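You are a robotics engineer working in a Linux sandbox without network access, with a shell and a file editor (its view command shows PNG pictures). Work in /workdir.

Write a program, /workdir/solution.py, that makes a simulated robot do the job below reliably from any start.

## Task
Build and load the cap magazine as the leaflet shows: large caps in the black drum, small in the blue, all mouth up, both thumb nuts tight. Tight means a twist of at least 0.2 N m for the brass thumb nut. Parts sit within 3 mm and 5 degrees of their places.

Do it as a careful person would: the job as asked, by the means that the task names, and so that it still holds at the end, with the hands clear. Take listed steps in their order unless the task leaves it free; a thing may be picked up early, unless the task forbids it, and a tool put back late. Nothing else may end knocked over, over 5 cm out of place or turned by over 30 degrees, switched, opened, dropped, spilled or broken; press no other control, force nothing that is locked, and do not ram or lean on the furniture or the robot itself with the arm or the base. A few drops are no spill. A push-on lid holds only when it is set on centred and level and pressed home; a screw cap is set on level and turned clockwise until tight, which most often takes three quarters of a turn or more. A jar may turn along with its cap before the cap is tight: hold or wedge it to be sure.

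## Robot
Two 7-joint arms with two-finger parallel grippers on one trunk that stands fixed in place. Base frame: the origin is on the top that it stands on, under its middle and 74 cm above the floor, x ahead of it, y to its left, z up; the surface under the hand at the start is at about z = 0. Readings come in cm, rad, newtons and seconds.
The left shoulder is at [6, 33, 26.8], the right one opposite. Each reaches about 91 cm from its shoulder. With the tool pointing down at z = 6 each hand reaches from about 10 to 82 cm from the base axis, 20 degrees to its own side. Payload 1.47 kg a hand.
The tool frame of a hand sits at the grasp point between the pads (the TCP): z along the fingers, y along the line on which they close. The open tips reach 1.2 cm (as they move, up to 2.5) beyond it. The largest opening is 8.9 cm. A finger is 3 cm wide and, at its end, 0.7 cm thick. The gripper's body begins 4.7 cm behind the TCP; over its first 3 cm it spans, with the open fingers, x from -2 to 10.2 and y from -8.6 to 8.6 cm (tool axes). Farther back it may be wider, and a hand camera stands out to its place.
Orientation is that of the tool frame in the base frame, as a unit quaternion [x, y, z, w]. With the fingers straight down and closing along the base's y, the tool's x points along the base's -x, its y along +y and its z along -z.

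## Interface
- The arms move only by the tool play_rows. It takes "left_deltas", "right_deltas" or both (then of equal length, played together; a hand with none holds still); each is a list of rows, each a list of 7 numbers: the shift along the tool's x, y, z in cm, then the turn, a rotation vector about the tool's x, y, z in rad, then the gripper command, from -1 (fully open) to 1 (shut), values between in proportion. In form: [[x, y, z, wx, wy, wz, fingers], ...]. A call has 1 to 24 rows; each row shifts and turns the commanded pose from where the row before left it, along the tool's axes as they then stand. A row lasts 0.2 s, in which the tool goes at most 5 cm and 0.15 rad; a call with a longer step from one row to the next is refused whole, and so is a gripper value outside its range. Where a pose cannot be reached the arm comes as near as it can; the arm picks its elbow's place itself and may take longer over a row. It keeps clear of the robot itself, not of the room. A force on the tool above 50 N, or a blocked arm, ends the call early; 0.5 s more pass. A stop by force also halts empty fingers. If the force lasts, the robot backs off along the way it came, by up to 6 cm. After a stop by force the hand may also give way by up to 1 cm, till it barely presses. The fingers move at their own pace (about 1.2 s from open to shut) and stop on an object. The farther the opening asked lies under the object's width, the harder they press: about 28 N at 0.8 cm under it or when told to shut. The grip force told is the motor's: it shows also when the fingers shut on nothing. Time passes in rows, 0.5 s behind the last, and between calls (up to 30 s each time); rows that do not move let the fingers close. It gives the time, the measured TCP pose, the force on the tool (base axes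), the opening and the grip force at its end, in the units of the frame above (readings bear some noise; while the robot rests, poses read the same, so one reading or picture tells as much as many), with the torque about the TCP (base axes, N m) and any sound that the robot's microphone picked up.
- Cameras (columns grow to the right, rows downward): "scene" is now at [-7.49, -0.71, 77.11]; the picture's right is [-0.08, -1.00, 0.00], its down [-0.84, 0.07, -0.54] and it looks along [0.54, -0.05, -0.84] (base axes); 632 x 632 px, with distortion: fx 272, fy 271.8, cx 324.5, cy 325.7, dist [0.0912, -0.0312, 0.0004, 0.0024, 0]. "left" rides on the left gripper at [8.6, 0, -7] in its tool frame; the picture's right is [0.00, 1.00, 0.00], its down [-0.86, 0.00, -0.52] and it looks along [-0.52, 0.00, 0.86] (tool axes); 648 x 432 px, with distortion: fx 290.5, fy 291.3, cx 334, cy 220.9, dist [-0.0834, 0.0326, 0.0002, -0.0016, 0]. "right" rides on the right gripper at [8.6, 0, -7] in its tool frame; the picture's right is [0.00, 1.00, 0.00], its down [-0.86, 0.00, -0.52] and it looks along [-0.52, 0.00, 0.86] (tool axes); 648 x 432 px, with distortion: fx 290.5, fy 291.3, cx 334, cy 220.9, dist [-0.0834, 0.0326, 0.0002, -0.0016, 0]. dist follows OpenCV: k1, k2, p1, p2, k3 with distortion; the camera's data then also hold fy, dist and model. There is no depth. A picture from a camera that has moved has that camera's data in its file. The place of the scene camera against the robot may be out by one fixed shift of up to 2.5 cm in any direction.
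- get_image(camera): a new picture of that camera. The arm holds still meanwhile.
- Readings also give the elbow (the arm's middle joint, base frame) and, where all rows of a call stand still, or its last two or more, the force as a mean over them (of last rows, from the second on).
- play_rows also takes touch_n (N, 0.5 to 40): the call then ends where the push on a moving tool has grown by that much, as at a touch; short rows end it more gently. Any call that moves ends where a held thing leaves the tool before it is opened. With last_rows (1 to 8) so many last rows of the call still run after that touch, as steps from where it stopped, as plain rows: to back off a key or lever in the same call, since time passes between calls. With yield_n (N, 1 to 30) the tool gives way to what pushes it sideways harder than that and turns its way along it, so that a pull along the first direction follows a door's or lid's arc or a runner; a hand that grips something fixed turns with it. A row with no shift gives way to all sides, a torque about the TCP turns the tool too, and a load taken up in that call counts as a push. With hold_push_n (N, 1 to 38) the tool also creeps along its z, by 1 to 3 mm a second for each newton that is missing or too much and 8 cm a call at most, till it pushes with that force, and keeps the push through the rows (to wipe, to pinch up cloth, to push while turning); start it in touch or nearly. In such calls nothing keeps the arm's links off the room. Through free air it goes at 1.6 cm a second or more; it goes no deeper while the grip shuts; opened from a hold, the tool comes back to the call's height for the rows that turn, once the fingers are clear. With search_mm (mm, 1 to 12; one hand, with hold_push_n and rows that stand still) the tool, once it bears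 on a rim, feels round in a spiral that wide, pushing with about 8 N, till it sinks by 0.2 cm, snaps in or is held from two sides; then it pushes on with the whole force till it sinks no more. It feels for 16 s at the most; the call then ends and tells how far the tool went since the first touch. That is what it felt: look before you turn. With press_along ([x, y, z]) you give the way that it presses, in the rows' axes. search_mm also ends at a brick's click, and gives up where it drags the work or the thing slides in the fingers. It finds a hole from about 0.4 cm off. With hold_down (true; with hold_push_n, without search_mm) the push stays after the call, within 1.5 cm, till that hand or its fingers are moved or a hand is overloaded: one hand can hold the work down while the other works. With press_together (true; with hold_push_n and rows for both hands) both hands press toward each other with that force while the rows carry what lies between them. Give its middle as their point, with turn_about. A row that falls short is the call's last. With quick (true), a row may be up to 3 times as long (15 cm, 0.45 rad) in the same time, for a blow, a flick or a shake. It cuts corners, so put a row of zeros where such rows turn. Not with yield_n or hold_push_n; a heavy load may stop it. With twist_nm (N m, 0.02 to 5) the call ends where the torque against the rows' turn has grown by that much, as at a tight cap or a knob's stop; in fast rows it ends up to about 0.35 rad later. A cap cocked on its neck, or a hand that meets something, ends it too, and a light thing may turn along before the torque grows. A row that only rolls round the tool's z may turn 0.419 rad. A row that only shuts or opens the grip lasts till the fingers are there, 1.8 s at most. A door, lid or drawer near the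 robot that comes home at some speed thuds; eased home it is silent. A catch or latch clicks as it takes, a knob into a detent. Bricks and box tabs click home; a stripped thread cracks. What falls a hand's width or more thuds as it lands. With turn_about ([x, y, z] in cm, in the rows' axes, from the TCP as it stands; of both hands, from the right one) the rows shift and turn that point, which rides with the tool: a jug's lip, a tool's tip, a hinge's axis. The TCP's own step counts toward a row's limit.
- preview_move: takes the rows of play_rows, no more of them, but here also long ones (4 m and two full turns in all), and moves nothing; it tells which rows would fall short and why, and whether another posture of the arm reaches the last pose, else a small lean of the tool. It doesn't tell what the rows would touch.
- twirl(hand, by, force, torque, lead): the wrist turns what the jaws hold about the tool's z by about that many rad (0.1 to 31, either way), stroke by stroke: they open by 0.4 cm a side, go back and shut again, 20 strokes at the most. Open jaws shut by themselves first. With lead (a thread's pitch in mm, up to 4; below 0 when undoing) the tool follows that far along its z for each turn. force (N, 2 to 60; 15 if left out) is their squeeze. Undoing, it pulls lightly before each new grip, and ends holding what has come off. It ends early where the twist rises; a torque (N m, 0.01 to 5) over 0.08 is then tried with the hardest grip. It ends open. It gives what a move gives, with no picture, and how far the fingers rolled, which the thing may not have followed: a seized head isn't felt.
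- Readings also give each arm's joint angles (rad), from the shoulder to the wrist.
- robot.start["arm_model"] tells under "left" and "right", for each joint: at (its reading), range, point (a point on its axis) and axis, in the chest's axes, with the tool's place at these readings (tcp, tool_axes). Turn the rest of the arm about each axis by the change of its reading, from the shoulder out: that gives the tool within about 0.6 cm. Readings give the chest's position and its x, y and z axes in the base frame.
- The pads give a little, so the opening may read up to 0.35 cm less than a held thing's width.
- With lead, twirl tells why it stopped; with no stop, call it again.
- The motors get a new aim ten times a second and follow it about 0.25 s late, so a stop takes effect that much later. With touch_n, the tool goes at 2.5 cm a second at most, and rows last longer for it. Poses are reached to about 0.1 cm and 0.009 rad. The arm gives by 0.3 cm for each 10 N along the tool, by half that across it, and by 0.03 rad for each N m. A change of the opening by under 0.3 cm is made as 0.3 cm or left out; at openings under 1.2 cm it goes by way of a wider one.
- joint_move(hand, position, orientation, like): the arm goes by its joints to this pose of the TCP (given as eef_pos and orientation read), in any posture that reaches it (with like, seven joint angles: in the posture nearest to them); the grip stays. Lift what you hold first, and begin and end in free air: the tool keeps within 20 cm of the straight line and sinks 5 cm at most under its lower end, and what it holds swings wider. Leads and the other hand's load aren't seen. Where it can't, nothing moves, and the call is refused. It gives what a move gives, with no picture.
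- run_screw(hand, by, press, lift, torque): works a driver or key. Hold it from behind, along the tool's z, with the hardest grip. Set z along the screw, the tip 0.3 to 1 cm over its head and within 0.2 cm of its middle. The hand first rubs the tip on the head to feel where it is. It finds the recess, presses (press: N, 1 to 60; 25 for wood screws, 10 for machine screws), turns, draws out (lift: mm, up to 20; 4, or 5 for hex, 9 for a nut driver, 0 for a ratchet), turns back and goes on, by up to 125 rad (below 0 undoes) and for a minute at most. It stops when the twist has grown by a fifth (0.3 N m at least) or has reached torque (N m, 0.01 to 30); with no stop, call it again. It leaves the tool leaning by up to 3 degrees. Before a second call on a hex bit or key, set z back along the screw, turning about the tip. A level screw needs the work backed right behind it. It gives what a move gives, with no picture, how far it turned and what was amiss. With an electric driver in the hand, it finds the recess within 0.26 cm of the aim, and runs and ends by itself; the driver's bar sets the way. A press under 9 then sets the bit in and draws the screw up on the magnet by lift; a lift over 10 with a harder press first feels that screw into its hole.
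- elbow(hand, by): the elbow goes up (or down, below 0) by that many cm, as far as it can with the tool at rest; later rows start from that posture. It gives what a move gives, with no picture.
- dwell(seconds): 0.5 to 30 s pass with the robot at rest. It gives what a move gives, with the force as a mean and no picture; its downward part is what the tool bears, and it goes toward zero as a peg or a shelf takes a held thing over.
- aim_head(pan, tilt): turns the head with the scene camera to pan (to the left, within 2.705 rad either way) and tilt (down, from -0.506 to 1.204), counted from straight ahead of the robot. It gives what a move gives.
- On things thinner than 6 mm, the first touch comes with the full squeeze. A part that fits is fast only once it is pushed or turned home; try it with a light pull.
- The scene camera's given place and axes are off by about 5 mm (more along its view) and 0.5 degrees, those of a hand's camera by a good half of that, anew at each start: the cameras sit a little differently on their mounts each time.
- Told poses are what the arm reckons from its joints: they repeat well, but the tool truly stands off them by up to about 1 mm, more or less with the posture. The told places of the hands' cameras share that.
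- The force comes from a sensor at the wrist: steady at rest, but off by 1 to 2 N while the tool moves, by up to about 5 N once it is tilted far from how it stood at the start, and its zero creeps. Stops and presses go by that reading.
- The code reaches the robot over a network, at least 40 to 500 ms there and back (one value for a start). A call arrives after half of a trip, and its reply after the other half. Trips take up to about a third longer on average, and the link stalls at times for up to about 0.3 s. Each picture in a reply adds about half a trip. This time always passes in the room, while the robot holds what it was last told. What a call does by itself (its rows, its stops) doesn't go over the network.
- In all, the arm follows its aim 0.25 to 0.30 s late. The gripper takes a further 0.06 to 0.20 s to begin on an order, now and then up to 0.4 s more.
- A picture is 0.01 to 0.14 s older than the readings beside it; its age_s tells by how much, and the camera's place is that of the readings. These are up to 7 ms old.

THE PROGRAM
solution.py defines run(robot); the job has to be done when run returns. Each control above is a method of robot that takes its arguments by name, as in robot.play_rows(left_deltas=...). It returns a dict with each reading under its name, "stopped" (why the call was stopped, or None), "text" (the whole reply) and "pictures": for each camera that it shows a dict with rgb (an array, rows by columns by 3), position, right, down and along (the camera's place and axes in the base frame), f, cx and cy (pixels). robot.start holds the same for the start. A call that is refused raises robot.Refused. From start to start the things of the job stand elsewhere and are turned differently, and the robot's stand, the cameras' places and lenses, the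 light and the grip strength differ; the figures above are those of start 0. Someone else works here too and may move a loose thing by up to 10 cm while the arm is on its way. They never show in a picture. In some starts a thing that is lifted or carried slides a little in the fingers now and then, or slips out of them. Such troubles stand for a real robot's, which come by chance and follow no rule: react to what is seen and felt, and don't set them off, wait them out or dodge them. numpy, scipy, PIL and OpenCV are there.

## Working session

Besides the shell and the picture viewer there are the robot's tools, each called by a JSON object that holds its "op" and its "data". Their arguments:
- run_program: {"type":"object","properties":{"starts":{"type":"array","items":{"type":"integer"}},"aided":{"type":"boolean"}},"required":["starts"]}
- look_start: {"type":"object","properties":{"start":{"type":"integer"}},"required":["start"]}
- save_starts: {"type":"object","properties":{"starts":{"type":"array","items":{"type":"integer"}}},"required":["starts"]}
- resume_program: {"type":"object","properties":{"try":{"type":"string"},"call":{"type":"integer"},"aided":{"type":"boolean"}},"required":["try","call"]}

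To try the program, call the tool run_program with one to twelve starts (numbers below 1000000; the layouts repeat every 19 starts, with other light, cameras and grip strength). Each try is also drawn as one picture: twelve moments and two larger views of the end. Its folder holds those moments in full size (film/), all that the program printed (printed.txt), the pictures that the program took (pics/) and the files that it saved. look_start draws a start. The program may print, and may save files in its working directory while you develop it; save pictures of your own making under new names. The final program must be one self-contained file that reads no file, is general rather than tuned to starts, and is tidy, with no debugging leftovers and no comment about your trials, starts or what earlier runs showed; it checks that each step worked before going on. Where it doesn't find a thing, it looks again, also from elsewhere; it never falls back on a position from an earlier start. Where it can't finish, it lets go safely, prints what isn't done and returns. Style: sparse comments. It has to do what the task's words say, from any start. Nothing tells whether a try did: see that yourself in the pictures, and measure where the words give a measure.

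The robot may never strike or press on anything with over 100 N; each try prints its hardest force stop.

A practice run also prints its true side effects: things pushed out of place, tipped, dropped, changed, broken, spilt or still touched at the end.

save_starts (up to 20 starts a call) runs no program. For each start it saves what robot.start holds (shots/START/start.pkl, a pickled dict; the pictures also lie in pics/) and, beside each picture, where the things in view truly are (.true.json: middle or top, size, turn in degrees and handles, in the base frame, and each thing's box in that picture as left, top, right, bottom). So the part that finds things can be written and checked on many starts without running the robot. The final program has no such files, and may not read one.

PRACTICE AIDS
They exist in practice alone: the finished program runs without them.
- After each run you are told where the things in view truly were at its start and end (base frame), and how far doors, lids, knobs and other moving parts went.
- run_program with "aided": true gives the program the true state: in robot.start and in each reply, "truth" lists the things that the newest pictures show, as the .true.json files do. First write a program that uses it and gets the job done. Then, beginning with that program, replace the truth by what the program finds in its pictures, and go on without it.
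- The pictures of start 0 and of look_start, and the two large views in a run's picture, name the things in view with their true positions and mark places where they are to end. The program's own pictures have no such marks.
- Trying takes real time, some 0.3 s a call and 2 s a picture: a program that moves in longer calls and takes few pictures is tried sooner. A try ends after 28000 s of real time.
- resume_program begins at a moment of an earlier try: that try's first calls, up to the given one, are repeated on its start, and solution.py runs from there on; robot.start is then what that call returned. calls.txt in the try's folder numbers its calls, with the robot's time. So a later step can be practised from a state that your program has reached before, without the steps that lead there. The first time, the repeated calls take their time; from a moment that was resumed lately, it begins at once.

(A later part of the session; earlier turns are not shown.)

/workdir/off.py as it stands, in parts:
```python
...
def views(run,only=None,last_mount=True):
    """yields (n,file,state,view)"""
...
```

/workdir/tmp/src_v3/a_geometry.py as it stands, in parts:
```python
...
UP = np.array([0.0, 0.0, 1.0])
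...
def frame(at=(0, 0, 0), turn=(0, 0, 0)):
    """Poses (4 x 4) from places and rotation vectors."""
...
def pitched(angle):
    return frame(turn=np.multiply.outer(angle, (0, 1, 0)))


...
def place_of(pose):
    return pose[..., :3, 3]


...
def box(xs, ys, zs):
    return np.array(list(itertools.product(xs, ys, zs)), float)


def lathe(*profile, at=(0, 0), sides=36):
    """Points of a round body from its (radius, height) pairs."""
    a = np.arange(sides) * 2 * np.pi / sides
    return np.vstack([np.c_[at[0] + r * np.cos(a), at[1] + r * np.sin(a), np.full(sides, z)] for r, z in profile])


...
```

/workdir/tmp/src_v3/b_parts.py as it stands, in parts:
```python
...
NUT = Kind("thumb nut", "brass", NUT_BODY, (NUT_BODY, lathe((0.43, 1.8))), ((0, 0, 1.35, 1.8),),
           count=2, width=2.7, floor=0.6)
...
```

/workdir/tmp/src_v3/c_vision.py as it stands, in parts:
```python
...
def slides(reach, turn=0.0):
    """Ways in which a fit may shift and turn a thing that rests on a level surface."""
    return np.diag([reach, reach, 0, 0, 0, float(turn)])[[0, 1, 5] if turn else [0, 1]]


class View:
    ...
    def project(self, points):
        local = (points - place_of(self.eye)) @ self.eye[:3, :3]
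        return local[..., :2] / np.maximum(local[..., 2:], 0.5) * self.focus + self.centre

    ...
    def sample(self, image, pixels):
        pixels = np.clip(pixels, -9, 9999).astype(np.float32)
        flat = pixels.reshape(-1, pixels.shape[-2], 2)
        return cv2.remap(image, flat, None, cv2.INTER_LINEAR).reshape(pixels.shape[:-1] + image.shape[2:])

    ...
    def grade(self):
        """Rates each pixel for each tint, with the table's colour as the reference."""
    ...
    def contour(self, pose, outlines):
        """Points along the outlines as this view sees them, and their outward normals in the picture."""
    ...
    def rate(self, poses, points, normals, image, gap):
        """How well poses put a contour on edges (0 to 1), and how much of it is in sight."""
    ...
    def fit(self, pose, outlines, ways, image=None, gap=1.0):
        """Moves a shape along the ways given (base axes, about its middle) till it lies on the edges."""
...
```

```bash
cd /workdir; sed -n "/^\[112\]/,/^\[150\]/p" runs/020_start53/log.txt | sed "s/F=\[[^]]*\]//; s/{'left hand out of reach[^:]*://" | cut -c1-250
```

```text
[112] t=190.2 play_rows l n=12  [33.54  4.61  8.57] yaw -149.9 tilt 31.7 w=1.57 gf=17.3  q=[0.7, 0.2, -0.2, 2.3, 0.6, 1.1, 0.7]  
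[113] picture left
  held large cap fit shift [0. 0. 0.] 0.0 TRUE large weld cap d=[0.01 0.02 0.06] dyaw 0.0 tilt 0
[114] t=191.6 play_rows l n=2 {'touch_n': 5} [33.51  4.64  6.9 ] yaw -150.0 tilt 31.4 w=1.57 gf=17.5  q=[0.8, 0.2, -0.2, 2.3, 0.6, 1.0, 0.6]  
[115] t=193.2 play_rows l n=5 {'touch_n': 5} [33.48  4.64  5.85] yaw -150.1 tilt 31.8 w=1.57 gf=18.3  q=[0.8, 0.3, -0.2, 2.3, 0.7, 1.0, 0.6]  
[116] t=194.2 play_rows l n=1  [33.48  4.64  5.85] yaw -150.1 tilt 31.8 w=2.48 gf=0.1  q=[0.8, 0.3, -0.2, 2.3, 0.7, 1.0, 0.6]  
[117] t=195.6 play_rows l n=4  [33.48  4.64 10.6 ] yaw -149.9 tilt 31.7 w=2.48 gf=0.1  q=[0.8, 0.1, -0.2, 2.3, 0.6, 1.1, 0.7]  
[118] picture left
  confirm True ['TRUE large weld cap d=[ 0.04 -0.01  0.  ] dyaw 0.0 tilt 0'] []
=== fill large cap [26.93  4.43  1.7 ] yaw 149.8 tilt 0.0
  plan large cap [22.84  7.27  1.  ] ('left', np.float64(3.89), '[22.98  7.27  3.7 ] yaw 180.0 tilt 22.9', '')
  plan large cap [15.58 28.48  1.  ] ('left', np.float64(3.16), '[15.95 28.39  3.72] yaw 165.0 tilt 31.5', '')
[119] joint_move REFUSED it found no way there; nothing moved
[120] t=198.7 joint_move l n=0  [15.94 28.44 10.6 ] yaw 165.2 tilt 31.6 w=2.48 gf=0.1  q=[0.3, -0.6, 0.0, 3.0, 0.0, 1.4, 0.1]  
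[121] t=199.5 play_rows l n=2  [15.95 28.46 10.48] yaw 165.2 tilt 31.6 w=2.48 gf=0.0  q=[0.3, -0.6, 0.0, 3.0, 0.0, 1.4, 0.1]   "row 1 (row 1: the arm would meet the robot's body; short by 2.6 cm and 0.0 rad)"}
  TROUBLE in go: the arm fell short
  plan large cap [15.58 28.48  1.  ] ('left', np.float64(3.06), '[15.85 28.21  3.72] yaw 135.0 tilt 31.5', '')
  plan large cap [22.84  7.27  1.  ] ('left', np.float64(4.05), '[22.98  7.27  3.7 ] yaw 180.0 tilt 22.9', '')
[122] t=201.1 play_rows l n=5  [15.95 28.46 10.49] yaw 165.2 tilt 31.6 w=2.48 gf=0.2  q=[0.3, -0.6, 0.0, 3.0, 0.0, 1.4, 0.1]   "row 1 (row 1: the arm would meet the robot's body; short by 0.6 cm and 0.14 rad)"}
  TROUBLE in go: the arm fell short
  plan large cap [15.58 28.48  1.  ] ('left', np.float64(3.64), '[16.18 28.83  3.69] yaw -150.0 tilt 40.1', '')
  plan large cap [22.84  7.27  1.  ] ('left', np.float64(4.05), '[22.98  7.27  3.7 ] yaw 180.0 tilt 22.9', '')
[123] t=202.6 play_rows l n=8  [15.95 28.46 10.49] yaw 165.2 tilt 31.6 w=2.48 gf=0.0  q=[0.3, -0.6, 0.0, 3.0, 0.0, 1.4, 0.1]   "row 1 (row 1: the arm would meet the robot's body; short by 0.4 cm and 0.122 rad)"}
  TROUBLE in go: the arm fell short
  plan large cap [15.58 28.48  1.  ] ('left', np.float64(3.75), '[15.58 27.79  3.69] yaw 90.0 tilt 40.1', '')
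  plan large cap [22.84  7.27  1.  ] ('left', np.float64(4.05), '[22.98  7.27  3.7 ] yaw 180.0 tilt 22.9', '')
[124] t=204.8 play_rows l n=12  [15.84 28.22  9.72] yaw 143.1 tilt 33.9 w=2.48 gf=0.0  q=[0.5, -0.5, 0.1, 2.9, -0.0, 1.3, -0.1]   "row 4 (row 4: the arm would meet the robot's body; short by 0.2 cm and 0.105 rad)"}
  TROUBLE in go: the arm fell short
  plan large cap [15.58 28.48  1.  ] ('left', np.float64(6.82), '[15.95 28.39  3.72] yaw 165.0 tilt 31.5', '')
  plan large cap [22.84  7.27  1.  ] ('left', np.float64(4.07), '[22.98  7.27  3.7 ] yaw 180.0 tilt 22.9', '')
[125] t=207.1 joint_move l n=0  [22.97  7.31  7.91] yaw 179.7 tilt 23.2 w=2.48 gf=0.1  q=[0.8, -0.1, 0.1, 2.6, 0.4, 0.9, 0.6]  
[126] picture left
  absorb: [0, 0, 1, 2, 2, 2, 6] odd [('large cap', [21.9, 7.1, 0.8], 0.0, 0.37)] unseen 218
  examine large cap [22.82  7.03  0.  ] yaw -0.0 tilt 0.0 0.68 moved 0.24 TRUE large weld cap d=[-0.02  0.07  0.  ] dyaw 0.0 tilt 1
  plan large cap [22.82  7.03  1.  ] ('left', np.float64(3.77), '[22.96  7.03  3.7 ] yaw 180.0 tilt 22.9', '')
[127] t=209.7 play_rows l n=2  [22.98  7.1   5.7 ] yaw -179.8 tilt 22.6 w=2.48 gf=0.0  q=[0.8, 0.0, 0.1, 2.6, 0.4, 0.9, 0.5]  
[128] preview every row is in reach
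[129] t=211.4 play_rows l n=5 {'touch_n': 5} [22.96  6.95  3.76] yaw -179.9 tilt 23.1 w=2.48 gf=0.3  q=[0.8, 0.1, 0.1, 2.6, 0.4, 0.8, 0.5]  
[130] t=212.6 play_rows l n=1  [22.94  6.95  3.68] yaw -179.8 tilt 23.1 w=1.57 gf=18.5  q=[0.8, 0.1, 0.1, 2.6, 0.4, 0.8, 0.5]  
[131] t=213.8 play_rows l n=3  [22.95  7.07  7.85] yaw -179.8 tilt 23.0 w=1.57 gf=19.0  q=[0.7, -0.1, 0.1, 2.6, 0.4, 0.9, 0.6]  
[132] t=215.8 play_rows l n=7  [27.04  4.27  8.58] yaw 134.9 tilt 23.1 w=1.57 gf=18.8  q=[0.8, 0.2, 0.1, 2.3, 0.0, 1.1, 0.1]  
[133] picture left
  held large cap fit shift [0. 0. 0.] 0.0 TRUE large weld cap d=[-0.05  0.08 -0.  ] dyaw 0.0 tilt 0
[134] t=217.3 play_rows l n=2 {'touch_n': 5} [27.02  4.44  6.88] yaw 135.0 tilt 23.0 w=1.57 gf=18.5  q=[0.8, 0.2, 0.1, 2.3, 0.0, 1.1, 0.1]  
[135] t=218.9 play_rows l n=5 {'touch_n': 5} [27.01  4.36  5.78] yaw 135.0 tilt 23.0 w=1.57 gf=18.2  q=[0.8, 0.2, 0.1, 2.3, 0.0, 1.0, 0.1]  
[136] t=220.1 play_rows l n=1  [27.01  4.36  5.78] yaw 135.0 tilt 23.0 w=2.48 gf=0.2  q=[0.8, 0.2, 0.1, 2.3, 0.0, 1.0, 0.1]  
[137] t=221.5 play_rows l n=4  [26.93  4.38 10.44] yaw 134.9 tilt 23.0 w=2.48 gf=0.0  q=[0.8, 0.1, 0.1, 2.3, 0.0, 1.2, 0.1]  
[138] picture left
  confirm True ['TRUE large weld cap d=[-0.03 -0.03  0.  ] dyaw 0.0 tilt 0'] []
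=== fill large cap [30.05  6.22  1.7 ] yaw 89.8 tilt 0.0
  plan large cap [15.87 28.22  1.  ] ('left', np.float64(3.15), '[16.2  28.03  3.72] yaw 150.0 tilt 31.5', '')
[139] t=223.5 joint_move l n=0  [16.16 28.08  7.95] yaw 149.8 tilt 31.5 w=2.48 gf=0.1  q=[0.5, -0.5, 0.0, 3.0, -0.0, 1.2, -0.0]  
[140] picture left
  absorb: [0, 0, 1, 2, 2, 1, 6] odd [] unseen 212
  examine large cap [15.64 28.41  0.  ] yaw -0.0 tilt 0.0 0.78 moved 0.3 TRUE large weld cap d=[0.06 0.09 0.  ] dyaw 0.0 tilt 0
  plan large cap [15.64 28.41  1.  ] ('left', np.float64(2.97), '[15.97 28.22  3.72] yaw 150.0 tilt 31.5', '')
[141] t=225.6 play_rows l n=2  [15.96 28.23  5.71] yaw 150.2 tilt 31.5 w=2.48 gf=0.0  q=[0.5, -0.4, 0.0, 3.0, -0.0, 1.1, -0.0]  
[142] preview every row is in reach
[143] t=227.1 play_rows l n=4 {'touch_n': 5} [16.07 28.28  3.74] yaw 150.0 tilt 31.6 w=2.48 gf=0.2  q=[0.5, -0.3, 0.0, 3.0, -0.0, 1.0, -0.0]  
[144] t=228.2 play_rows l n=1  [16.06 28.28  3.74] yaw 150.0 tilt 31.6 w=1.51 gf=17.6  q=[0.5, -0.3, 0.0, 3.0, -0.0, 1.0, -0.0]  
[145] t=229.4 play_rows l n=3  [16.   28.27  7.95] yaw 150.0 tilt 31.5 w=1.51 gf=17.4  q=[0.5, -0.5, 0.0, 3.0, -0.0, 1.2, -0.0]  
[146] t=231.9 play_rows l n=9  [30.06  5.71  8.57] yaw 89.7 tilt 31.6 w=1.51 gf=17.5  q=[0.8, 0.2, 0.3, 2.2, -0.4, 1.2, -0.3]  
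[147] picture left
  held large cap fit shift [0. 0. 0.] 0.0 TRUE large weld cap d=[ 0.05  0.08 -0.03] dyaw 0.0 tilt 0
[148] t=233.3 play_rows l n=2 {'touch_n': 5} [30.1   5.87  6.84] yaw 89.8 tilt 31.7 w=1.51 gf=18.2  q=[0.8, 0.3, 0.3, 2.2, -0.4, 1.2, -0.3]  
[149] t=234.9 play_rows l n=5 {'touch_n': 5} [30.03  5.79  5.84] yaw 89.8 tilt 31.6 w=1.51 gf=17.3  q=[0.8, 0.3, 0.3, 2.2, -0.4, 1.2, -0.3]  
[150] t=236.1 play_rows l n=1  [30.03  5.8   5.84] yaw 89.8 tilt 31.6 w=2.48 gf=0.1  q=[0.8, 0.3, 0.3, 2.2, -0.4, 1.2, -0.3]  
```

```bash
cd /workdir; sed -n "/^\[20\]/,/^\[37\]/p;/^\[238\]/,/^\[275\]/p" runs/020_start50/log.txt | sed "s/F=\[[^]]*\]//; s/{'right hand out of reach[^:]*://" | cut -c1-230
```

```text
[20] picture right
  calibrate 25 [30.   -2.91  0.  ] yaw -0.2 tilt 0.0 {'left': (array([ 0.06, -0.04,  0.  ]), array([-0.13,  0.23, -0.11]), array([ 0.23, -0.27,  0.02])), 'right': (array([-0.06,  0.04,  0.  ]), array([ 0.18,  0.47, -0.49]), array(
  absorb: [1, 1, 1, 1, 2, 1, 5] odd [] unseen 1058
  absorb: [1, 1, 1, 1, 2, 3, 5] odd [] unseen 991
  absorb: [1, 1, 1, 2, 2, 4, 6] odd [] unseen 937
  absorb: [1, 1, 1, 2, 2, 5, 5] odd [] unseen 927
  absorb: [1, 1, 1, 2, 2, 5, 5] odd [] unseen 903
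  absorb: [1, 1, 1, 2, 2, 5, 5] odd [] unseen 887
  absorb: [1, 1, 1, 2, 1, 5, 5] odd [] unseen 874
[21] joint_move REFUSED it found no way there; nothing moved
[22] t=51.0 play_rows r n=3  [31.88 -3.83 25.05] yaw -30.2 tilt 19.9 w=8.88 gf=0.1  q=[0.7, -0.2, -0.0, 2.2, 0.3, 1.3, -2.1]  
[23] joint_move REFUSED it found no way there; nothing moved
[24] t=52.3 play_rows r n=2  [31.91 -3.8  28.03] yaw -30.2 tilt 19.9 w=8.88 gf=0.0  q=[0.7, -0.2, -0.0, 2.1, 0.3, 1.4, -2.0]  
[25] joint_move REFUSED it found no way there; nothing moved
[26] t=54.7 play_rows r n=8  [ 7.49 11.18 22.31] yaw -1.0 tilt 33.6 w=8.88 gf=0.1  q=[1.0, 0.0, 0.3, 2.1, 0.6, 1.3, -2.1]   'row 7 (row 7: the arm would meet the other arm; short by 1.4 cm and 0.017 rad)'}
  TROUBLE in go: the arm fell short
[27] t=55.7 play_rows r n=5  [ 7.54 11.15 22.32] yaw -1.1 tilt 33.6 w=8.88 gf=0.0  q=[1.0, 0.0, 0.3, 2.1, 0.6, 1.3, -2.1]   'row 1 (row 1: the arm would meet the other arm; short by 1.3 cm and 0.14 rad)'}
  TROUBLE in go: the arm fell short
[28] t=56.9 play_rows r n=2  [ 7.55 11.13 22.47] yaw -1.1 tilt 33.6 w=8.88 gf=0.0  q=[1.0, 0.0, 0.3, 2.1, 0.6, 1.3, -2.1]   'row 1 (row 1: the arm would meet the other arm; short by 1.3 cm and 0.0 rad)'}
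[29] t=61.6 joint_move r n=0  [ 8.09 -9.32 23.82] yaw 165.2 tilt 17.0 w=8.88 gf=0.0  q=[1.2, -0.9, 0.0, 2.7, 0.3, 1.4, 1.4]  
[30] t=62.6 play_rows r n=2  [ 8.13 -9.29 19.57] yaw 164.8 tilt 17.5 w=8.88 gf=0.0  q=[1.1, -0.8, 0.1, 2.8, 0.4, 1.2, 1.3]  
[31] picture right
  absorb: [1, 1, 1, 2, 1, 6, 6] odd [] unseen 608
[32] t=66.1 joint_move r n=0  [26.06 28.32 22.39] yaw 165.2 tilt 0.3 w=8.88 gf=0.1  q=[1.2, 0.6, 0.0, 1.2, -0.0, 1.3, 1.5]  
[33] picture right
  absorb: [1, 1, 1, 2, 1, 6, 6] odd [] unseen 516
[34] t=68.6 play_rows r n=8  [15.49 17.11 20.9 ] yaw -179.9 tilt 8.7 w=8.88 gf=0.0  q=[1.2, 0.2, 0.2, 1.9, 0.1, 1.1, 1.3]   'row 4 (row 4: the arm would meet the other arm; short by 2.0 cm and 0.035 rad)'}
  TROUBLE in go: the arm fell short
[35] t=71.4 joint_move r n=0  [ 20.19 -25.17  19.51] yaw -119.9 tilt 17.1 w=8.88 gf=0.0  q=[0.7, -0.9, -0.0, 2.8, -0.1, 1.5, -0.4]  
[36] picture right
  absorb: [1, 1, 1, 2, 2, 6, 6] odd [] unseen 436
  leaflet [21.75 -9.69 -0.  ] yaw -0.0 tilt 0.0
    small cap [ 45.42 -25.12   0.  ] yaw -0.0 tilt 0.0 0.58
    blue drum [ 36.22 -21.93   0.  ] yaw -0.0 tilt 0.0 0.58
    black drum [18.67  2.79  0.  ] yaw -0.0 tilt 0.0 0.5
    large cap [36.54 17.08  0.  ] yaw -0.0 tilt 0.0 0.61
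    large cap [41.48 14.1   0.  ] yaw -0.0 tilt 0.0 0.59
    small cap [ 17.86 -13.4    0.  ] yaw -0.0 tilt 0.0 0.62
    small cap [17.79 -5.82  0.  ] yaw -0.0 tilt 0.0 0.64
    small cap [ 21.45 -15.95   0.  ] yaw -0.0 tilt 0.0 0.59
    small cap [19.27 -9.53  0.  ] yaw -0.0 tilt 0.0 0.64
    cover [42.93 -0.44 -0.  ] yaw 173.2 tilt 0.0 0.6
    thumb nut [12.64 -7.58 -0.  ] yaw -0.0 tilt 0.0 0.74
    large cap [ 6.84 10.71  0.  ] yaw -0.0 tilt 0.0 0.6
    large cap [ 0.57 12.35  0.  ] yaw -0.0 tilt 0.0 0.33
    large cap [33.89 20.44  0.  ] yaw -0.0 tilt 0.0 0.66
    large cap [24.19 30.05  0.  ] yaw -0.0 tilt 0.0 0.56
    cap holder [23.16 19.53 -0.  ] yaw 0.1 tilt 0.0 0.47
    thumb nut [ 35.16 -33.72  -0.  ] yaw -0.0 tilt 0.0 0.74
    small cap [  2.64 -24.42   0.  ] yaw -0.0 tilt 0.0 0.6
    cap holder [ 23.53 -25.37   0.  ] yaw -0.2 tilt 0.0 0.58
=== fill black drum [30.02  2.69  1.4 ] yaw -0.2 tilt 0.0
  plan black drum [18.67  2.79  1.3 ] ('right', np.float64(1.17), '[18.67  2.79  3.99] yaw -90.0 tilt 0.0', '')
[37] t=73.8 play_rows r n=1  [ 20.21 -25.14  19.53] yaw -120.0 tilt 17.2 w=3.56 gf=0.0  q=[0.7, -0.9, -0.0, 2.8, -0.1, 1.5, -0.4]  
[238] t=333.7 play_rows l n=4  [ 26.81 -10.28  10.14] yaw 29.7 tilt 0.3 w=2.21 gf=0.0  q=[1.0, 0.2, 0.2, 2.2, -0.0, 0.8, -1.5]  
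[239] picture left
  confirm True ['TRUE small weld cap d=[-0.06 -0.1   0.  ] dyaw 0.0 tilt 1'] []
=== fill small cap [ 29.97 -12.11   1.9 ] yaw -90.2 tilt 0.0
  plan small cap [  2.47 -24.5    0.8 ] ('right', np.float64(24.26), '[  1.83 -23.39   3.13] yaw -60.0 tilt 31.5', 'RESCUE w 1.30')
[240] t=339.9 joint_move l n=0  [36.88 33.11 39.  ] yaw 179.9 tilt 0.3 w=2.21 gf=0.1  q=[0.0, -0.5, -0.0, 2.1, 0.0, 1.6, -0.0]  
[241] t=342.0 joint_move l n=0  [19.94 60.74 38.99] yaw -117.1 tilt 0.3 w=2.21 gf=0.0  q=[-1.1, -0.5, -0.0, 2.1, 0.0, 1.6, -0.0]  
  TROUBLE in go: there is no free way
  plan small cap [  2.47 -24.5    0.8 ] ('right', np.float64(25.5), '[  2.47 -23.22   3.13] yaw -90.0 tilt 31.5', 'RESCUE w 1.30')
[242] t=350.8 joint_move r n=0  [ 37.12 -32.87  39.04] yaw -180.0 tilt 0.1 w=2.48 gf=0.2  q=[0.0, -0.5, 0.0, 2.1, 0.0, 1.6, 0.0]  
[243] t=353.5 joint_move r n=0  [  2.59 -23.21   7.34] yaw -89.7 tilt 31.6 w=2.48 gf=0.1  q=[1.7, -0.5, 0.0, 3.0, 0.1, 1.2, 0.1]  
[244] picture right
  absorb: [0, 0, 1, 2, 2, 0, 1] odd [] unseen 352
  examine small cap [  2.61 -24.45   0.  ] yaw -0.0 tilt 0.0 0.76 moved 0.15 TRUE small weld cap d=[-0.01 -0.05 -0.  ] dyaw 0.0 tilt 0
  plan small cap [  2.61 -24.45   0.8 ] ('right', np.float64(24.97), '[  2.61 -23.17   3.13] yaw -90.0 tilt 31.5', 'RESCUE w 1.30')
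[245] t=356.1 play_rows r n=2  [  2.7  -23.19   5.28] yaw -90.4 tilt 31.6 w=2.15 gf=0.0  q=[1.7, -0.4, 0.0, 3.0, 0.1, 1.1, 0.1]  
[246] preview every row is in reach
[247] t=358.6 play_rows r n=5 {'touch_n': 5} [  2.6  -23.26   3.1 ] yaw -89.8 tilt 31.5 w=2.21 gf=0.0  q=[1.7, -0.3, 0.1, 3.1, 0.1, 1.0, 0.1]  
[248] t=360.1 play_rows r n=1  [  2.6  -23.26   3.1 ] yaw -89.8 tilt 31.5 w=1.25 gf=16.9  q=[1.7, -0.3, 0.1, 3.1, 0.1, 1.0, 0.1]  
[249] t=361.3 play_rows r n=3  [  2.62 -23.29   7.37] yaw -89.8 tilt 31.5 w=1.25 gf=17.6  q=[1.7, -0.6, 0.1, 3.0, 0.1, 1.2, 0.1]  
  free place 0.5496093688663917 [16.93 -0.03 -0.05] yaw -30.2 tilt 0.0
[250] t=365.7 play_rows r n=14  [17.59  1.01  7.37] yaw -120.1 tilt 31.4 w=1.25 gf=17.2  q=[1.4, 0.3, -0.2, 2.1, 0.1, 1.3, 0.0]  
[251] t=367.4 play_rows r n=3 {'touch_n': 4} [17.62  1.    4.65] yaw -120.1 tilt 31.3 w=1.25 gf=16.7  q=[1.4, 0.4, -0.2, 2.1, 0.2, 1.2, 0.0]  
[252] t=369.7 play_rows r n=8 {'touch_n': 3} [17.52  0.98  3.1 ] yaw -120.1 tilt 31.3 w=1.25 gf=16.5  q=[1.4, 0.4, -0.2, 2.1, 0.2, 1.2, 0.0] STOP stopped in row 8 (right hand): the force on the tool changed by as much as was asked
[253] t=371.0 play_rows r n=1  [17.52  0.98  3.09] yaw -120.1 tilt 31.3 w=2.21 gf=0.0  q=[1.4, 0.4, -0.2, 2.1, 0.2, 1.2, 0.0]  
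[254] t=372.4 play_rows r n=4  [17.55  0.91  7.78] yaw -120.1 tilt 31.3 w=2.21 gf=0.2  q=[1.4, 0.3, -0.2, 2.1, 0.1, 1.3, 0.1]  
[255] picture right
  absorb: [0, 0, 1, 2, 2, 0, 1] odd [] unseen 347
  plan small cap [16.88 -0.04  0.8 ] ('right', np.float64(1.27), '[17.09  0.08  3.41] yaw -150.0 tilt 11.5', '')
[256] t=375.4 play_rows r n=8  [17.13  0.14  7.62] yaw -149.8 tilt 11.8 w=2.21 gf=0.1  q=[1.4, -0.0, -0.2, 2.5, 0.2, 0.8, 0.5]  
[257] picture right
  absorb: [0, 0, 1, 2, 2, 0, 1] odd [] unseen 346
  examine small cap [16.93 -0.04  0.  ] yaw -0.0 tilt 0.0 0.78 moved 0.05 TRUE small weld cap d=[-0.03 -0.06 -0.  ] dyaw 0.0 tilt 0
  plan small cap [16.93 -0.04  0.8 ] ('right', np.float64(1.17), '[17.14  0.08  3.41] yaw -150.0 tilt 11.5', '')
[258] t=378.2 joint_move r n=0  [16.94 -0.08  4.89] yaw -60.0 tilt 0.1 w=2.21 gf=0.1  q=[1.4, -0.0, -0.1, 2.7, -0.0, 0.5, -0.8]  
[259] preview every row is in reach
[260] t=379.8 play_rows r n=4 {'touch_n': 5} [16.98 -0.06  3.21] yaw -60.1 tilt 0.3 w=2.48 gf=0.1  q=[1.4, 0.0, -0.1, 2.7, 0.0, 0.4, -0.9]  
[261] t=381.2 play_rows r n=1  [16.99 -0.05  3.22] yaw -60.1 tilt 0.3 w=1.25 gf=17.3  q=[1.4, 0.0, -0.1, 2.7, 0.0, 0.4, -0.9]  
[262] t=382.2 play_rows r n=1  [16.99 -0.06  3.22] yaw -60.1 tilt 0.3 w=2.21 gf=0.1  q=[1.4, 0.0, -0.1, 2.7, 0.0, 0.4, -0.9]  
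[263] t=383.7 play_rows r n=4  [17.07 -0.11  7.89] yaw -60.1 tilt 0.3 w=2.21 gf=0.1  q=[1.4, -0.1, -0.1, 2.7, -0.0, 0.6, -0.8]  
  steadied TRUE small weld cap d=[-0.03 -0.06 -0.  ] dyaw 0.0 tilt 0
[264] t=386.1 joint_move r n=0  [17.16  0.05  5.17] yaw -149.9 tilt 11.6 w=2.21 gf=0.0  q=[1.3, 0.1, -0.1, 2.5, 0.2, 0.7, 0.5]  
[265] preview every row is in reach
[266] t=387.6 play_rows r n=4 {'touch_n': 5} [17.23  0.    3.42] yaw -149.8 tilt 11.6 w=2.21 gf=0.2  q=[1.3, 0.1, -0.1, 2.5, 0.2, 0.7, 0.5]  
[267] t=388.8 play_rows r n=1  [17.22  0.01  3.43] yaw -149.8 tilt 11.2 w=1.25 gf=16.5  q=[1.3, 0.1, -0.1, 2.5, 0.2, 0.7, 0.5]  
[268] t=390.1 play_rows r n=3  [17.25 -0.04  7.62] yaw -149.8 tilt 11.3 w=1.25 gf=17.6  q=[1.2, -0.0, -0.1, 2.5, 0.2, 0.8, 0.5]  
[269] t=392.8 play_rows r n=9  [ 30.02 -11.94   8.25] yaw -105.3 tilt 11.0 w=1.25 gf=16.8  q=[1.0, -0.1, -0.3, 2.6, -0.2, 0.8, -0.4]  
[270] picture right
  held small cap fit shift [0. 0. 0.] 0.0 TRUE small weld cap d=[ 0.   -0.07 -0.02] dyaw 0.0 tilt 1
[271] t=394.4 play_rows r n=2 {'touch_n': 5} [ 30.05 -11.91   6.55] yaw -104.9 tilt 11.1 w=1.25 gf=16.6  q=[1.0, -0.1, -0.3, 2.6, -0.2, 0.8, -0.4]  
[272] t=395.8 play_rows r n=4 {'touch_n': 5} [ 30.17 -11.88   5.66] yaw -105.3 tilt 11.5 w=1.25 gf=16.7  q=[1.0, -0.0, -0.3, 2.6, -0.2, 0.7, -0.4]  
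[273] t=396.9 play_rows r n=1  [ 30.17 -11.88   5.66] yaw -105.3 tilt 11.5 w=2.21 gf=0.2  q=[1.0, -0.0, -0.3, 2.6, -0.2, 0.7, -0.4]  
[274] t=398.3 play_rows r n=4  [ 30.1  -11.95  10.35] yaw -105.3 tilt 11.5 w=2.21 gf=0.0  q=[1.0, -0.2, -0.3, 2.6, -0.2, 0.9, -0.4]  
[275] picture right
```

```bash
cd /workdir
cat tmp/mock.py; cat tmp/mk_resume.py; cat tmp/reg.py
```

```text
# kinematic mock: python tmp/mock.py layouts(comma) [drop probability] [seed] [v]
import sys, pickle, glob, time, traceback, io, os
import numpy as np
G={}
for f in sorted(glob.glob('/workdir/src/[a-y]_*.py')): exec(compile(open(f).read(),f,'exec'),G)
globals().update({k:v for k,v in G.items() if not k.startswith('__')})
np.set_printoptions(precision=2,suppress=True,linewidth=170)
L=pickle.load(open('/workdir/tmp/layouts.pkl','rb')); KINDS={k.name:k for k in LOOSE}
V=len(sys.argv)>4
def say(*a):
    if V: print(*a)
GRAY=np.full((432,648,3),(120,130,135),np.uint8)
class Robot:
    class Refused(Exception): pass
    def __init__(s,n,p,seed):
        st=pickle.load(open(f'/workdir/shots/{n}/start.pkl','rb')); st.pop('pictures',None)
        s.start=st; s.p=p; s.rng=np.random.default_rng(seed+100*n); s.t=0; s.calls=0
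        s.kin={h:Arm(s,h,{}) for h in SHOULDERS}
        s.q={h:np.array(st[h+'_joint angles']) for h in SHOULDERS}; s.w={h:8.8 for h in SHOULDERS}
        s.world=Table(L[n]['bench'],L[n]['leaflet']); s.world.loose=[Thing(KINDS[k],P.copy()) for k,P in L[n]['things']]; s.world.lay_out(1)
        s.held=None; s.events=[]; s.mingap=9; s.cpu=time.process_time(); s.think=0
    def tool(s,h): return s.kin[h].chain(s.q[h])[2]
    def reply(s,stopped=None,**more):
        out=dict(stopped=stopped,time_s=s.t,**more); s.calls+=1; s.t+=0.5
        for h in SHOULDERS:
            T=s.tool(h); out.update({h+'_eef_pos':place_of(T).tolist(),h+'_orientation':Rotation.from_matrix(T[:3,:3]).as_quat().tolist(),h+'_width':s.w[h],h+'_joint angles':s.q[h].tolist()})
        s.cpu=time.process_time(); return out
    def enter(s): s.think+=time.process_time()-s.cpu
    def check(s,h,path):
        o='left' if h=='right' else 'right'
        ob=np.array([(x,y,0,0,0,r,z-r,z+r) for x,y,z,r in s.kin[o].balls(s.q[o],8.8) if r>1.5])
        g=Mover.gaps(s.kin[h],path,s.w[h],np.vstack([s.world.obstacles(),ob])).min()
        if g<-0.12 and s.held is None or g<-0.5: s.events.append(f'COLLISION {g:.2f} {h} at {place_of(s.tool(h))}'); say(s.events[-1])
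    def settle(s,th,fell=False):
        for seat in s.world.seats:
            if seat.kind is th.kind and not seat.filled and apart(seat.pose,th.pose)<.25 and th.pose[2,3]<seat.mouth and th.upright: seat.filled=True; return
        c=th.middle; k=th.kind
        if fell: c=c+np.r_[s.rng.normal(0,1.2,2),0]
        if fell and k in CAPS or abs(th.pose[2,2])<.5:
            hd=s.rng.uniform(0,7) if fell else np.arctan2(th.pose[1,2],th.pose[0,2]); P=frame((0,0,k.radius))@yawed(hd)@pitched(np.pi/2)@frame((0,0,-k.height/2))
        elif th.pose[2,2]>0: P=yawed(yaw_of(th.pose))
        else: P=frame((0,0,k.height))@pitched(np.pi)
        for i in range(300):
            at=c*(1,1,0)+np.r_[s.rng.normal(0,.05*i,2),0]; pts=carried(frame(at)@P,k.shell)
            if beside(pts,s.world.obstacles()).min()>(.05 if fell else -.1): th.pose=frame(at)@P; break
            if k in CAPS and beside(at,prisms_of(BASE,s.world.bench))<0 and beside(pts,[p for m in s.world.mounted for p in prisms_of(m.kind,m.pose)]+[(*place_of(p)[:2],0,0,0,.8,0,0) for p in s.world.posts]).min()>0.05:
                th.pose=frame(at+1.4*UP)@P; break
        if not fell and i>0: s.events.append(f'bad set-down {k.name}')
        s.world.loose.append(th)
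    def fingers(s,h,g):
        want=4.44*(1-g)-.04; T=s.tool(h)
        if s.held and s.held[0]==h:
            if want>s.w[h]+.1: th=s.held[1]; th.pose=T@s.held[2]; s.held=None; s.settle(th); s.w[h]=want; s.t+=.5
            return
        if want<s.w[h]-.1:
            for th in s.world.loose:
                m=carried(np.linalg.inv(T),[th.middle])[0]
                if abs(m[0])<2.3 and abs(m[1])<.5 and -1<m[2]<3.6:
                    wd=th.kind.height if abs(dot(th.pose[:3,2],T[:3,1]))>.7 else th.kind.width
                    if want<wd: s.world.loose.remove(th); s.held=(h,th,np.linalg.inv(T)@th.pose); s.w[h]=wd-.03; s.t+=.7; s.fuse=s.rng.integers(2,14) if s.rng.random()<s.p else -1; return
        s.t+=abs(want-s.w[h])/7; s.w[h]=want
    def slip(s,h):
        if s.held and s.held[0]==h:
            s.fuse-=1
            if s.fuse==0:
                th=s.held[1]; th.pose=s.tool(h)@s.held[2]; s.held=None; s.settle(th,True); s.w[h]=th.kind.width-.9; s.events.append('drop '+th.kind.name); say('   DROP',th.kind.name,th.middle); return True
    def play_rows(s,left_deltas=None,right_deltas=None,**o):
        s.enter(); h='left' if left_deltas else 'right'; rows=np.array(left_deltas or right_deltas)
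        if len(rows)>24 or np.linalg.norm(rows[:,:3],axis=1).max()>5 or np.linalg.norm(rows[:,3:6],axis=1).max()>.15: raise s.Refused('row too long')
        T=s.tool(h); path=[]; stopped=None
        for r in rows:
            s.fingers(h,r[6]); new=T@frame(r[:3],r[3:6]); s.t+=max(.2,np.linalg.norm(r[:3])/2.5*('touch_n' in o))
            if 'touch_n' in o and s.held and Thing(s.held[1].kind,new@s.held[2]).bottom<-.12: stopped='force on the tool changed'; break
            q=s.kin[h].track(s.q[h],np.concatenate([line(T,new,1.0),[new]]))
            if q is None: s.events.append(f'SHORT {h} {place_of(new)}'); say(s.events[-1]); break
            s.q[h]=q[-1]; T=new; path.append(q[-1])
            if np.linalg.norm(r[:3])>.3 and s.slip(h): stopped='the held thing left the tool'; break
        if path: s.check(h,np.array(path))
        return s.reply(stopped)
    def joint_move(s,hand,position,orientation,like):
        s.enter(); goal=frame(position,Rotation.from_quat(orientation).as_rotvec()); q=s.kin[hand].track(np.array(like),[goal]*4)
        if q is None or s.rng.random()<.03: raise s.Refused('no way')
        if s.table_known: s.check(hand,np.linspace(s.q[hand],q[-1],20))
        s.t+=1+abs(q[-1]-s.q[hand]).max(); s.q[hand]=q[-1]; return s.reply()
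    table_known=False
    def preview_move(s,**k): s.t+=.4; return dict(text='ok')
    def twirl(s,hand,by,**o):
        s.enter(); T=s.tool(hand); s.q[hand]=s.kin[hand].track(s.q[hand],[raised(T,4.6-(T@s.held[2])[2,3])]*3)[-1]
        s.fingers(hand,.07); s.t+=130; return s.reply('the twist at the wrist rose')
    def get_image(s,camera):
        s.enter(); E=s.tool(camera)@frame(CAMERA); R=E[:3,:3]; s.t+=.3
        return s.reply(pictures={camera:dict(rgb=GRAY,f=290.,fy=290.,cx=330.,cy=220.,dist=[0]*5,position=place_of(E),right=R@(0,1,0),down=R@unit(np.array((-.86,0,-.52))),along=R@unit(np.array((-.52,0,.86))))})
R=None
def visible(view,t):
    ray=t.middle-place_of(view.eye)
    return np.linalg.norm(ray)<52 and ray@view.eye[:3,2]>3 and view.sample(view.open,view.project(carried(t.pose,t.kind.body))).mean()>.6
G['find_things']=lambda view,kinds,floor:[Thing(t.kind,t.pose.copy(),.6) for t in R.world.loose if t.kind in kinds and visible(view,t) and floor(view.project(t.middle)) is not None and (floor(view.project(t.middle))>0)!=t.on_table]
def fake_refine(view,thing):
    c=[t for t in R.world.loose if t.kind is thing.kind and np.linalg.norm(t.middle-thing.middle)<.3]
    return (c[0].pose.copy(),.8) if c else (thing.pose,.1)
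G['refine']=fake_refine; G['fit_held']=lambda v,k,p:p
G['sits']=lambda v,seat,*a:any(s.filled and s.kind is seat.kind and apart(s.pose,seat.pose)<.1 for s in R.world.seats)
View.discount=lambda s,o:None
Table.is_gone=staticmethod(lambda view,t:visible(view,t) and not any(x.kind is t.kind and np.linalg.norm(x.middle-t.middle)<.5 for x in R.world.loose))
def fb(s): R.table_known=True; return Table(R.world.bench,R.world.bench@R.world.leaflet)
Surveyor.find_bench=fb; Surveyor.read_labels=lambda s,v:1
View.fit=lambda s,pose,*a,**k:(pose,.9,1)
G['find_screws']=lambda v,b:[(i,p) for i,p in enumerate(carried(b,SCREWS))]
G['calibrate']=lambda sights,b:(b,{h:(np.eye(4),np.eye(4)) for h in SHOULDERS},.1)
def trace(cls,name,f):
    old=getattr(cls,name)
    def g(*a,**k):
        r=old(*a,**k); f(r,*a); return r
    setattr(cls,name,g)
PL=[]
trace(Handler,'take',lambda r,j,th,*a:(PL.append((r.cost,th.kind.name,r.end is None)),say(f't={R.t:.0f} take',th.kind.name,th.middle,r.arm.side,f'cost {r.cost:.1f} tilt {np.degrees(np.arccos(min(1,-r.grasp[2,2]))):.0f}','RESCUE %.1f'%r.width if r.end is None else '')))
_init=Trouble.__init__
def ti(s,m): _init(s,m); say('   trouble:',m)
Trouble.__init__=ti
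def one(n,p,seed):
    global R
    R=Robot(n,p,seed); job=Assembler(R); PL.clear(); t0=time.time()
    try: job.work()
    except Trouble as e: job.troubles.append('FATAL '+str(e))
    except Exception: traceback.print_exc()
    job.withdraw()
    import collections
    print(n,'OK  ' if all(s.filled for s in R.world.seats) else 'FAIL '+str([s.kind.name for s in R.world.seats if not s.filled][:1]),f't={R.t:.0f} think={R.think:.0f} calls={R.calls} takes={len(PL)} rescues={sum(p[2] for p in PL)} maxcost={max([p[0] for p in PL] or [0]):.1f}',dict(collections.Counter(t[:50] for t in job.troubles if 'left the tool' not in t)),[e for e in R.events if not e.startswith('drop')][:4],'drops',sum(e.startswith('drop') for e in R.events),flush=True)
    return job
if __name__=='__main__':
    ns=range(19) if sys.argv[1]=='all' else [int(x) for x in sys.argv[1].split(',')]
    for n in ns: one(n,float(sys.argv[2]) if len(sys.argv)>2 else 0,int(sys.argv[3]) if len(sys.argv)>3 else 0)
# mk_resume.py run look_call > blob line ; state as logged at that look
import sys; sys.path.insert(0,'/workdir')
from off import *
import base64, zlib
d=glob.glob(f'/workdir/runs/{sys.argv[1]}*')[0]; S=pickle.load(open(d+'/states.pkl','rb'))
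n=max(k for k in S if k<=int(sys.argv[2])); s=dict(S[n]); s.pop('truth')
s['fix']={x['side']:(x.get('offset',np.eye(4)),x['mount']) for x in S.values()}
if 'seats' not in s: s['seats']=[(t.kind.name,t.pose,t.mouth,t.filled) for t in table_of(s).seats]
s['arm_model']=pickle.load(open('/workdir/shots/0/start.pkl','rb'))['arm_model']
print('BLOB =',repr(base64.b64encode(zlib.compress(pickle.dumps(s))).decode())); print(n,s['side'],file=sys.stderr)
# detection regression over all logged views with truth: reg.py run...   (crops of the errors -> tmp/a.png)
import sys; sys.path.insert(0,'/workdir')
from off import *
import collections
C=collections.Counter(); ims=[]; T0=0; N=0
for run in sys.argv[1:]:
  last=pickle.load(open(glob.glob(f'/workdir/runs/{run}*')[0]+'/states.pkl','rb')).popitem()[1]
  for n,f,s,v in views(run):
    if s.get('load') or not s['truth']: continue
    tb=table_of(s); tb.bench=last['bench']; tb.loose=[t for t in tb.loose if t.kind.period]; old=list(tb.loose); filled=list(tb.mounted)
    t0=time.time(); tb.absorb(v); T0+=time.time()-t0; N+=1
    found=[t for t in tb.loose if t not in old]
    for t in s['truth']:
        k=NAMES.get(t['name'])
        if k is None or k.period: continue
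        c=np.array(t['centre']); d=np.linalg.norm(c-place_of(v.eye))
        if any(np.linalg.norm(x.middle-c)<.6 for x in tb.mounted) or d>40: continue
        vis=v.sample(v.open,v.project(c+box((-.8,.8),(-.8,.8),(0,)))).mean()
        if vis<0.97 or (c-place_of(v.eye))@v.eye[:3,2]<3: continue
        tag=('near' if d<22 else 'far','lying' if t['tilt']>45 else 'up','raised' if c[2]>1.3 else '')
        g=[x for x in found if np.linalg.norm(x.middle[:2]-c[:2])<1.1]
        r='missed' if not g else 'kind' if g[0].kind is not k else 'pose' if abs(np.degrees(np.arccos(np.clip(g[0].pose[2,2],-1,1)))-t['tilt'])>45 else 'off' if np.linalg.norm(g[0].middle-c)>.4 else 'ok'
        C[tag+(r,)]+=1
        if r!='ok' and not (run=='010' and n>249):
            it=[(frame(c),[lathe((.02,0),(.02,.02))],(0,0,255))]+[(x.pose,[x.kind.body,x.kind.edges[1]],(0,255,0)) for x in g]
            ims.append(crop(v,it,half=2.2*v.scale(c),size=180,text=f"{run[:3]} {n} {t['name'][:5]} t{t['tilt']} d{d:.0f}\n{r} {g and g[0].kind.name[:5]}"))
    for x in found:
        if x.kind.period or len(s['truth'])>=16 and x.on_table: continue
        if not any(np.linalg.norm(np.array(t['centre'][:2])-x.middle[:2])<1.2 for t in s['truth']):
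            C['ghost',x.on_table]+=1; ims.append(crop(v,[(x.pose,[x.kind.body],(0,255,255))],half=2.2*v.scale(x.middle),size=180,text=f"{run[:3]} {n} ghost {x.kind.name[:5]}\n{x.quality:.2f}"))
for k in sorted(C,key=str): print(k,C[k])
print('s per view',T0/N,len(ims)); sheet(ims[:60],10)
```

```bash
cd /workdir; cat > tmp/n1.py <<'E'
import sys; sys.path.insert(0,'/workdir')
from off import *
TOP=(NUT.body,lathe((0.43,1.8)))
BOT=(NUT.body,lathe((0.43,0)))
BOT2=(NUT.body,lathe((0.43,0)),lathe((0.85,0)))
TOP2=(NUT.body,lathe((0.43,1.8)),lathe((1.3,1.8)))
rows=[]
for run in ('020_start53','020_start50','009','018','012'):
  for n,f,s,v in views(run):
    if s.get('load'): continue
    nuts=[(p,q) for k,p,q in s['loose'] if k=='thumb nut' and abs(p[2,2])>.9 and p[2,3]<.1]
    inv=run=='020_start53' and n>=326
    if inv and n<=329: nuts=[(frame((11.2,-7.3,0)),1)]
    elif inv and n<=350: nuts=[(frame((30,-8.6,4.6)),1)]
    elif inv: continue
    for p,q in nuts:
        c=place_of(p)+.9*UP; ray=c-place_of(v.eye); d=np.linalg.norm(ray)
        if d>36 or ray@v.eye[:3,2]<3 or v.sample(v.open,v.project(c+box((-1.3,1.3),(-1.3,1.3),(0,)))).mean()<.9: continue
        v.grade()
        out=[]
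        for pitch,E,E2 in ((0,TOP,TOP2),(np.pi,BOT,BOT2)):
            P=frame(c)@pitched(pitch)@frame((0,0,-.9))
            P,s0,_=v.fit(P,[NUT.body],slides(.54),v.tints['metal'],gap=1.2)
            h=v.rate(P,*v.contour(P,E[1:]),-v.light,1.2)[0]
            _,s1,_=v.fit(P,E,slides(.2)); _,s2,_=v.fit(P,E2,slides(.2))
            out.append((s0,h,s1,s2))
        if out[0][0]<.4: continue
        rows.append((inv,np.degrees(np.arccos(-ray[2]/d)),d,run[:3],n,out))
for r in sorted(rows,key=lambda r:(r[0],r[1]))[::1]:
    o=np.array(r[5])
    if r[0] or r[2]<22 or o[1,1]>o[0,1] or o[1,2]>o[0,2]: print('INV' if r[0] else 'up ',r[3],r[4],'obl %.0f d %.0f'%r[1:3],o[0],o[1],o[0]-o[1])
print(len(rows))
E
python tmp/n1.py
```

```text
up  018 95 obl 11 d 32 [0.67 0.91 0.81 0.81] [0.56 0.47 0.81 0.63] [ 0.11  0.45 -0.    0.19]
up  020 60 obl 16 d 17 [0.68 0.89 0.75 0.77] [0.47 0.13 0.64 0.46] [0.21 0.76 0.11 0.3 ]
up  012 71 obl 17 d 16 [0.75 0.79 0.75 0.76] [0.46 0.14 0.66 0.47] [0.29 0.65 0.09 0.29]
up  012 79 obl 18 d 14 [0.72 0.81 0.76 0.76] [0.42 0.1  0.62 0.45] [0.3  0.7  0.14 0.31]
up  012 137 obl 27 d 15 [0.52 0.8  0.77 0.78] [0.36 0.12 0.62 0.52] [0.16 0.68 0.15 0.26]
up  012 129 obl 28 d 15 [0.59 0.71 0.78 0.75] [0.38 0.04 0.59 0.5 ] [0.21 0.67 0.18 0.25]
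up  020 168 obl 30 d 18 [0.43 0.92 0.77 0.76] [0.3  0.04 0.52 0.43] [0.14 0.88 0.25 0.33]
up  020 317 obl 32 d 16 [0.75 0.83 0.76 0.73] [0.43 0.09 0.63 0.52] [0.32 0.74 0.14 0.2 ]
up  020 300 obl 32 d 16 [0.76 0.82 0.75 0.71] [0.45 0.05 0.61 0.53] [0.31 0.77 0.14 0.19]
up  009 167 obl 32 d 16 [0.81 1.16 0.78 0.76] [0.44 0.02 0.59 0.52] [0.37 1.14 0.19 0.24]
up  009 177 obl 32 d 16 [0.83 1.11 0.78 0.76] [0.46 0.04 0.64 0.53] [0.37 1.06 0.15 0.23]
up  012 41 obl 33 d 19 [0.55 0.73 0.76 0.77] [0.37 0.01 0.56 0.49] [0.17 0.72 0.2  0.28]
up  012 140 obl 33 d 16 [0.42 0.72 0.8  0.78] [0.34 0.1  0.59 0.55] [0.08 0.62 0.22 0.23]
up  012 171 obl 33 d 16 [0.74 0.99 0.78 0.79] [0.43 0.06 0.61 0.54] [0.31 0.94 0.17 0.25]
up  018 138 obl 33 d 16 [0.74 1.03 0.78 0.78] [0.44 0.02 0.61 0.53] [0.3  1.02 0.17 0.25]
up  020 289 obl 34 d 16 [0.71 0.97 0.79 0.79] [0.44 0.03 0.58 0.53] [0.27 0.95 0.21 0.26]
up  020 307 obl 34 d 16 [0.75 1.12 0.78 0.78] [0.45 0.06 0.62 0.54] [0.29 1.06 0.16 0.23]
up  009 148 obl 34 d 16 [0.76 1.23 0.8  0.79] [ 0.43 -0.01  0.59  0.54] [0.33 1.24 0.21 0.25]
up  009 33 obl 38 d 18 [0.72 1.01 0.8  0.77] [0.44 0.01 0.62 0.53] [0.28 1.   0.17 0.24]
up  020 92 obl 38 d 10 [0.75 0.58 0.77 0.69] [ 0.36 -0.    0.43  0.42] [0.39 0.59 0.34 0.27]
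up  012 124 obl 38 d 20 [0.54 0.72 0.8  0.77] [0.4  0.01 0.58 0.58] [0.14 0.71 0.22 0.19]
up  018 138 obl 38 d 17 [0.58 0.91 0.79 0.77] [ 0.38 -0.02  0.57  0.53] [0.21 0.94 0.22 0.24]
up  018 66 obl 40 d 21 [0.61 1.17 0.81 0.78] [ 0.41 -0.    0.58  0.55] [0.2  1.17 0.23 0.23]
up  012 116 obl 42 d 18 [0.54 0.74 0.8  0.77] [ 0.38 -0.03  0.57  0.58] [0.16 0.78 0.23 0.2 ]
up  018 80 obl 43 d 22 [0.68 1.26 0.81 0.79] [ 0.49 -0.05  0.67  0.59] [0.19 1.31 0.14 0.19]
up  020 189 obl 46 d 14 [0.73 0.89 0.77 0.74] [ 0.46 -0.07  0.48  0.5 ] [0.27 0.96 0.28 0.24]
up  020 215 obl 47 d 19 [0.68 1.   0.77 0.73] [ 0.46 -0.1   0.56  0.54] [0.21 1.09 0.21 0.19]
up  020 265 obl 55 d 22 [0.85 1.09 0.79 0.76] [ 0.54 -0.37  0.67  0.64] [0.31 1.46 0.12 0.12]
up  020 229 obl 59 d 21 [0.82 1.07 0.79 0.77] [ 0.46 -0.39  0.72  0.64] [0.36 1.46 0.07 0.12]
INV 020 326 obl 1 d 23 [0.83 0.88 0.79 0.79] [0.58 0.87 0.82 0.68] [ 0.24  0.01 -0.03  0.1 ]
INV 020 348 obl 9 d 25 [0.92 0.51 0.8  0.81] [0.82 0.61 0.82 0.72] [ 0.1  -0.09 -0.02  0.09]
INV 020 344 obl 10 d 19 [0.9  0.59 0.79 0.79] [0.87 0.51 0.82 0.73] [ 0.02  0.08 -0.03  0.06]
INV 020 350 obl 19 d 20 [0.5  0.29 0.7  0.73] [0.71 0.51 0.76 0.67] [-0.21 -0.21 -0.06  0.05]
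INV 020 346 obl 25 d 21 [0.58 0.4  0.73 0.73] [0.69 0.74 0.81 0.75] [-0.11 -0.34 -0.08 -0.01]
INV 020 329 obl 33 d 16 [0.72 0.17 0.61 0.65] [0.76 0.67 0.78 0.75] [-0.04 -0.5  -0.17 -0.1 ]
84
```

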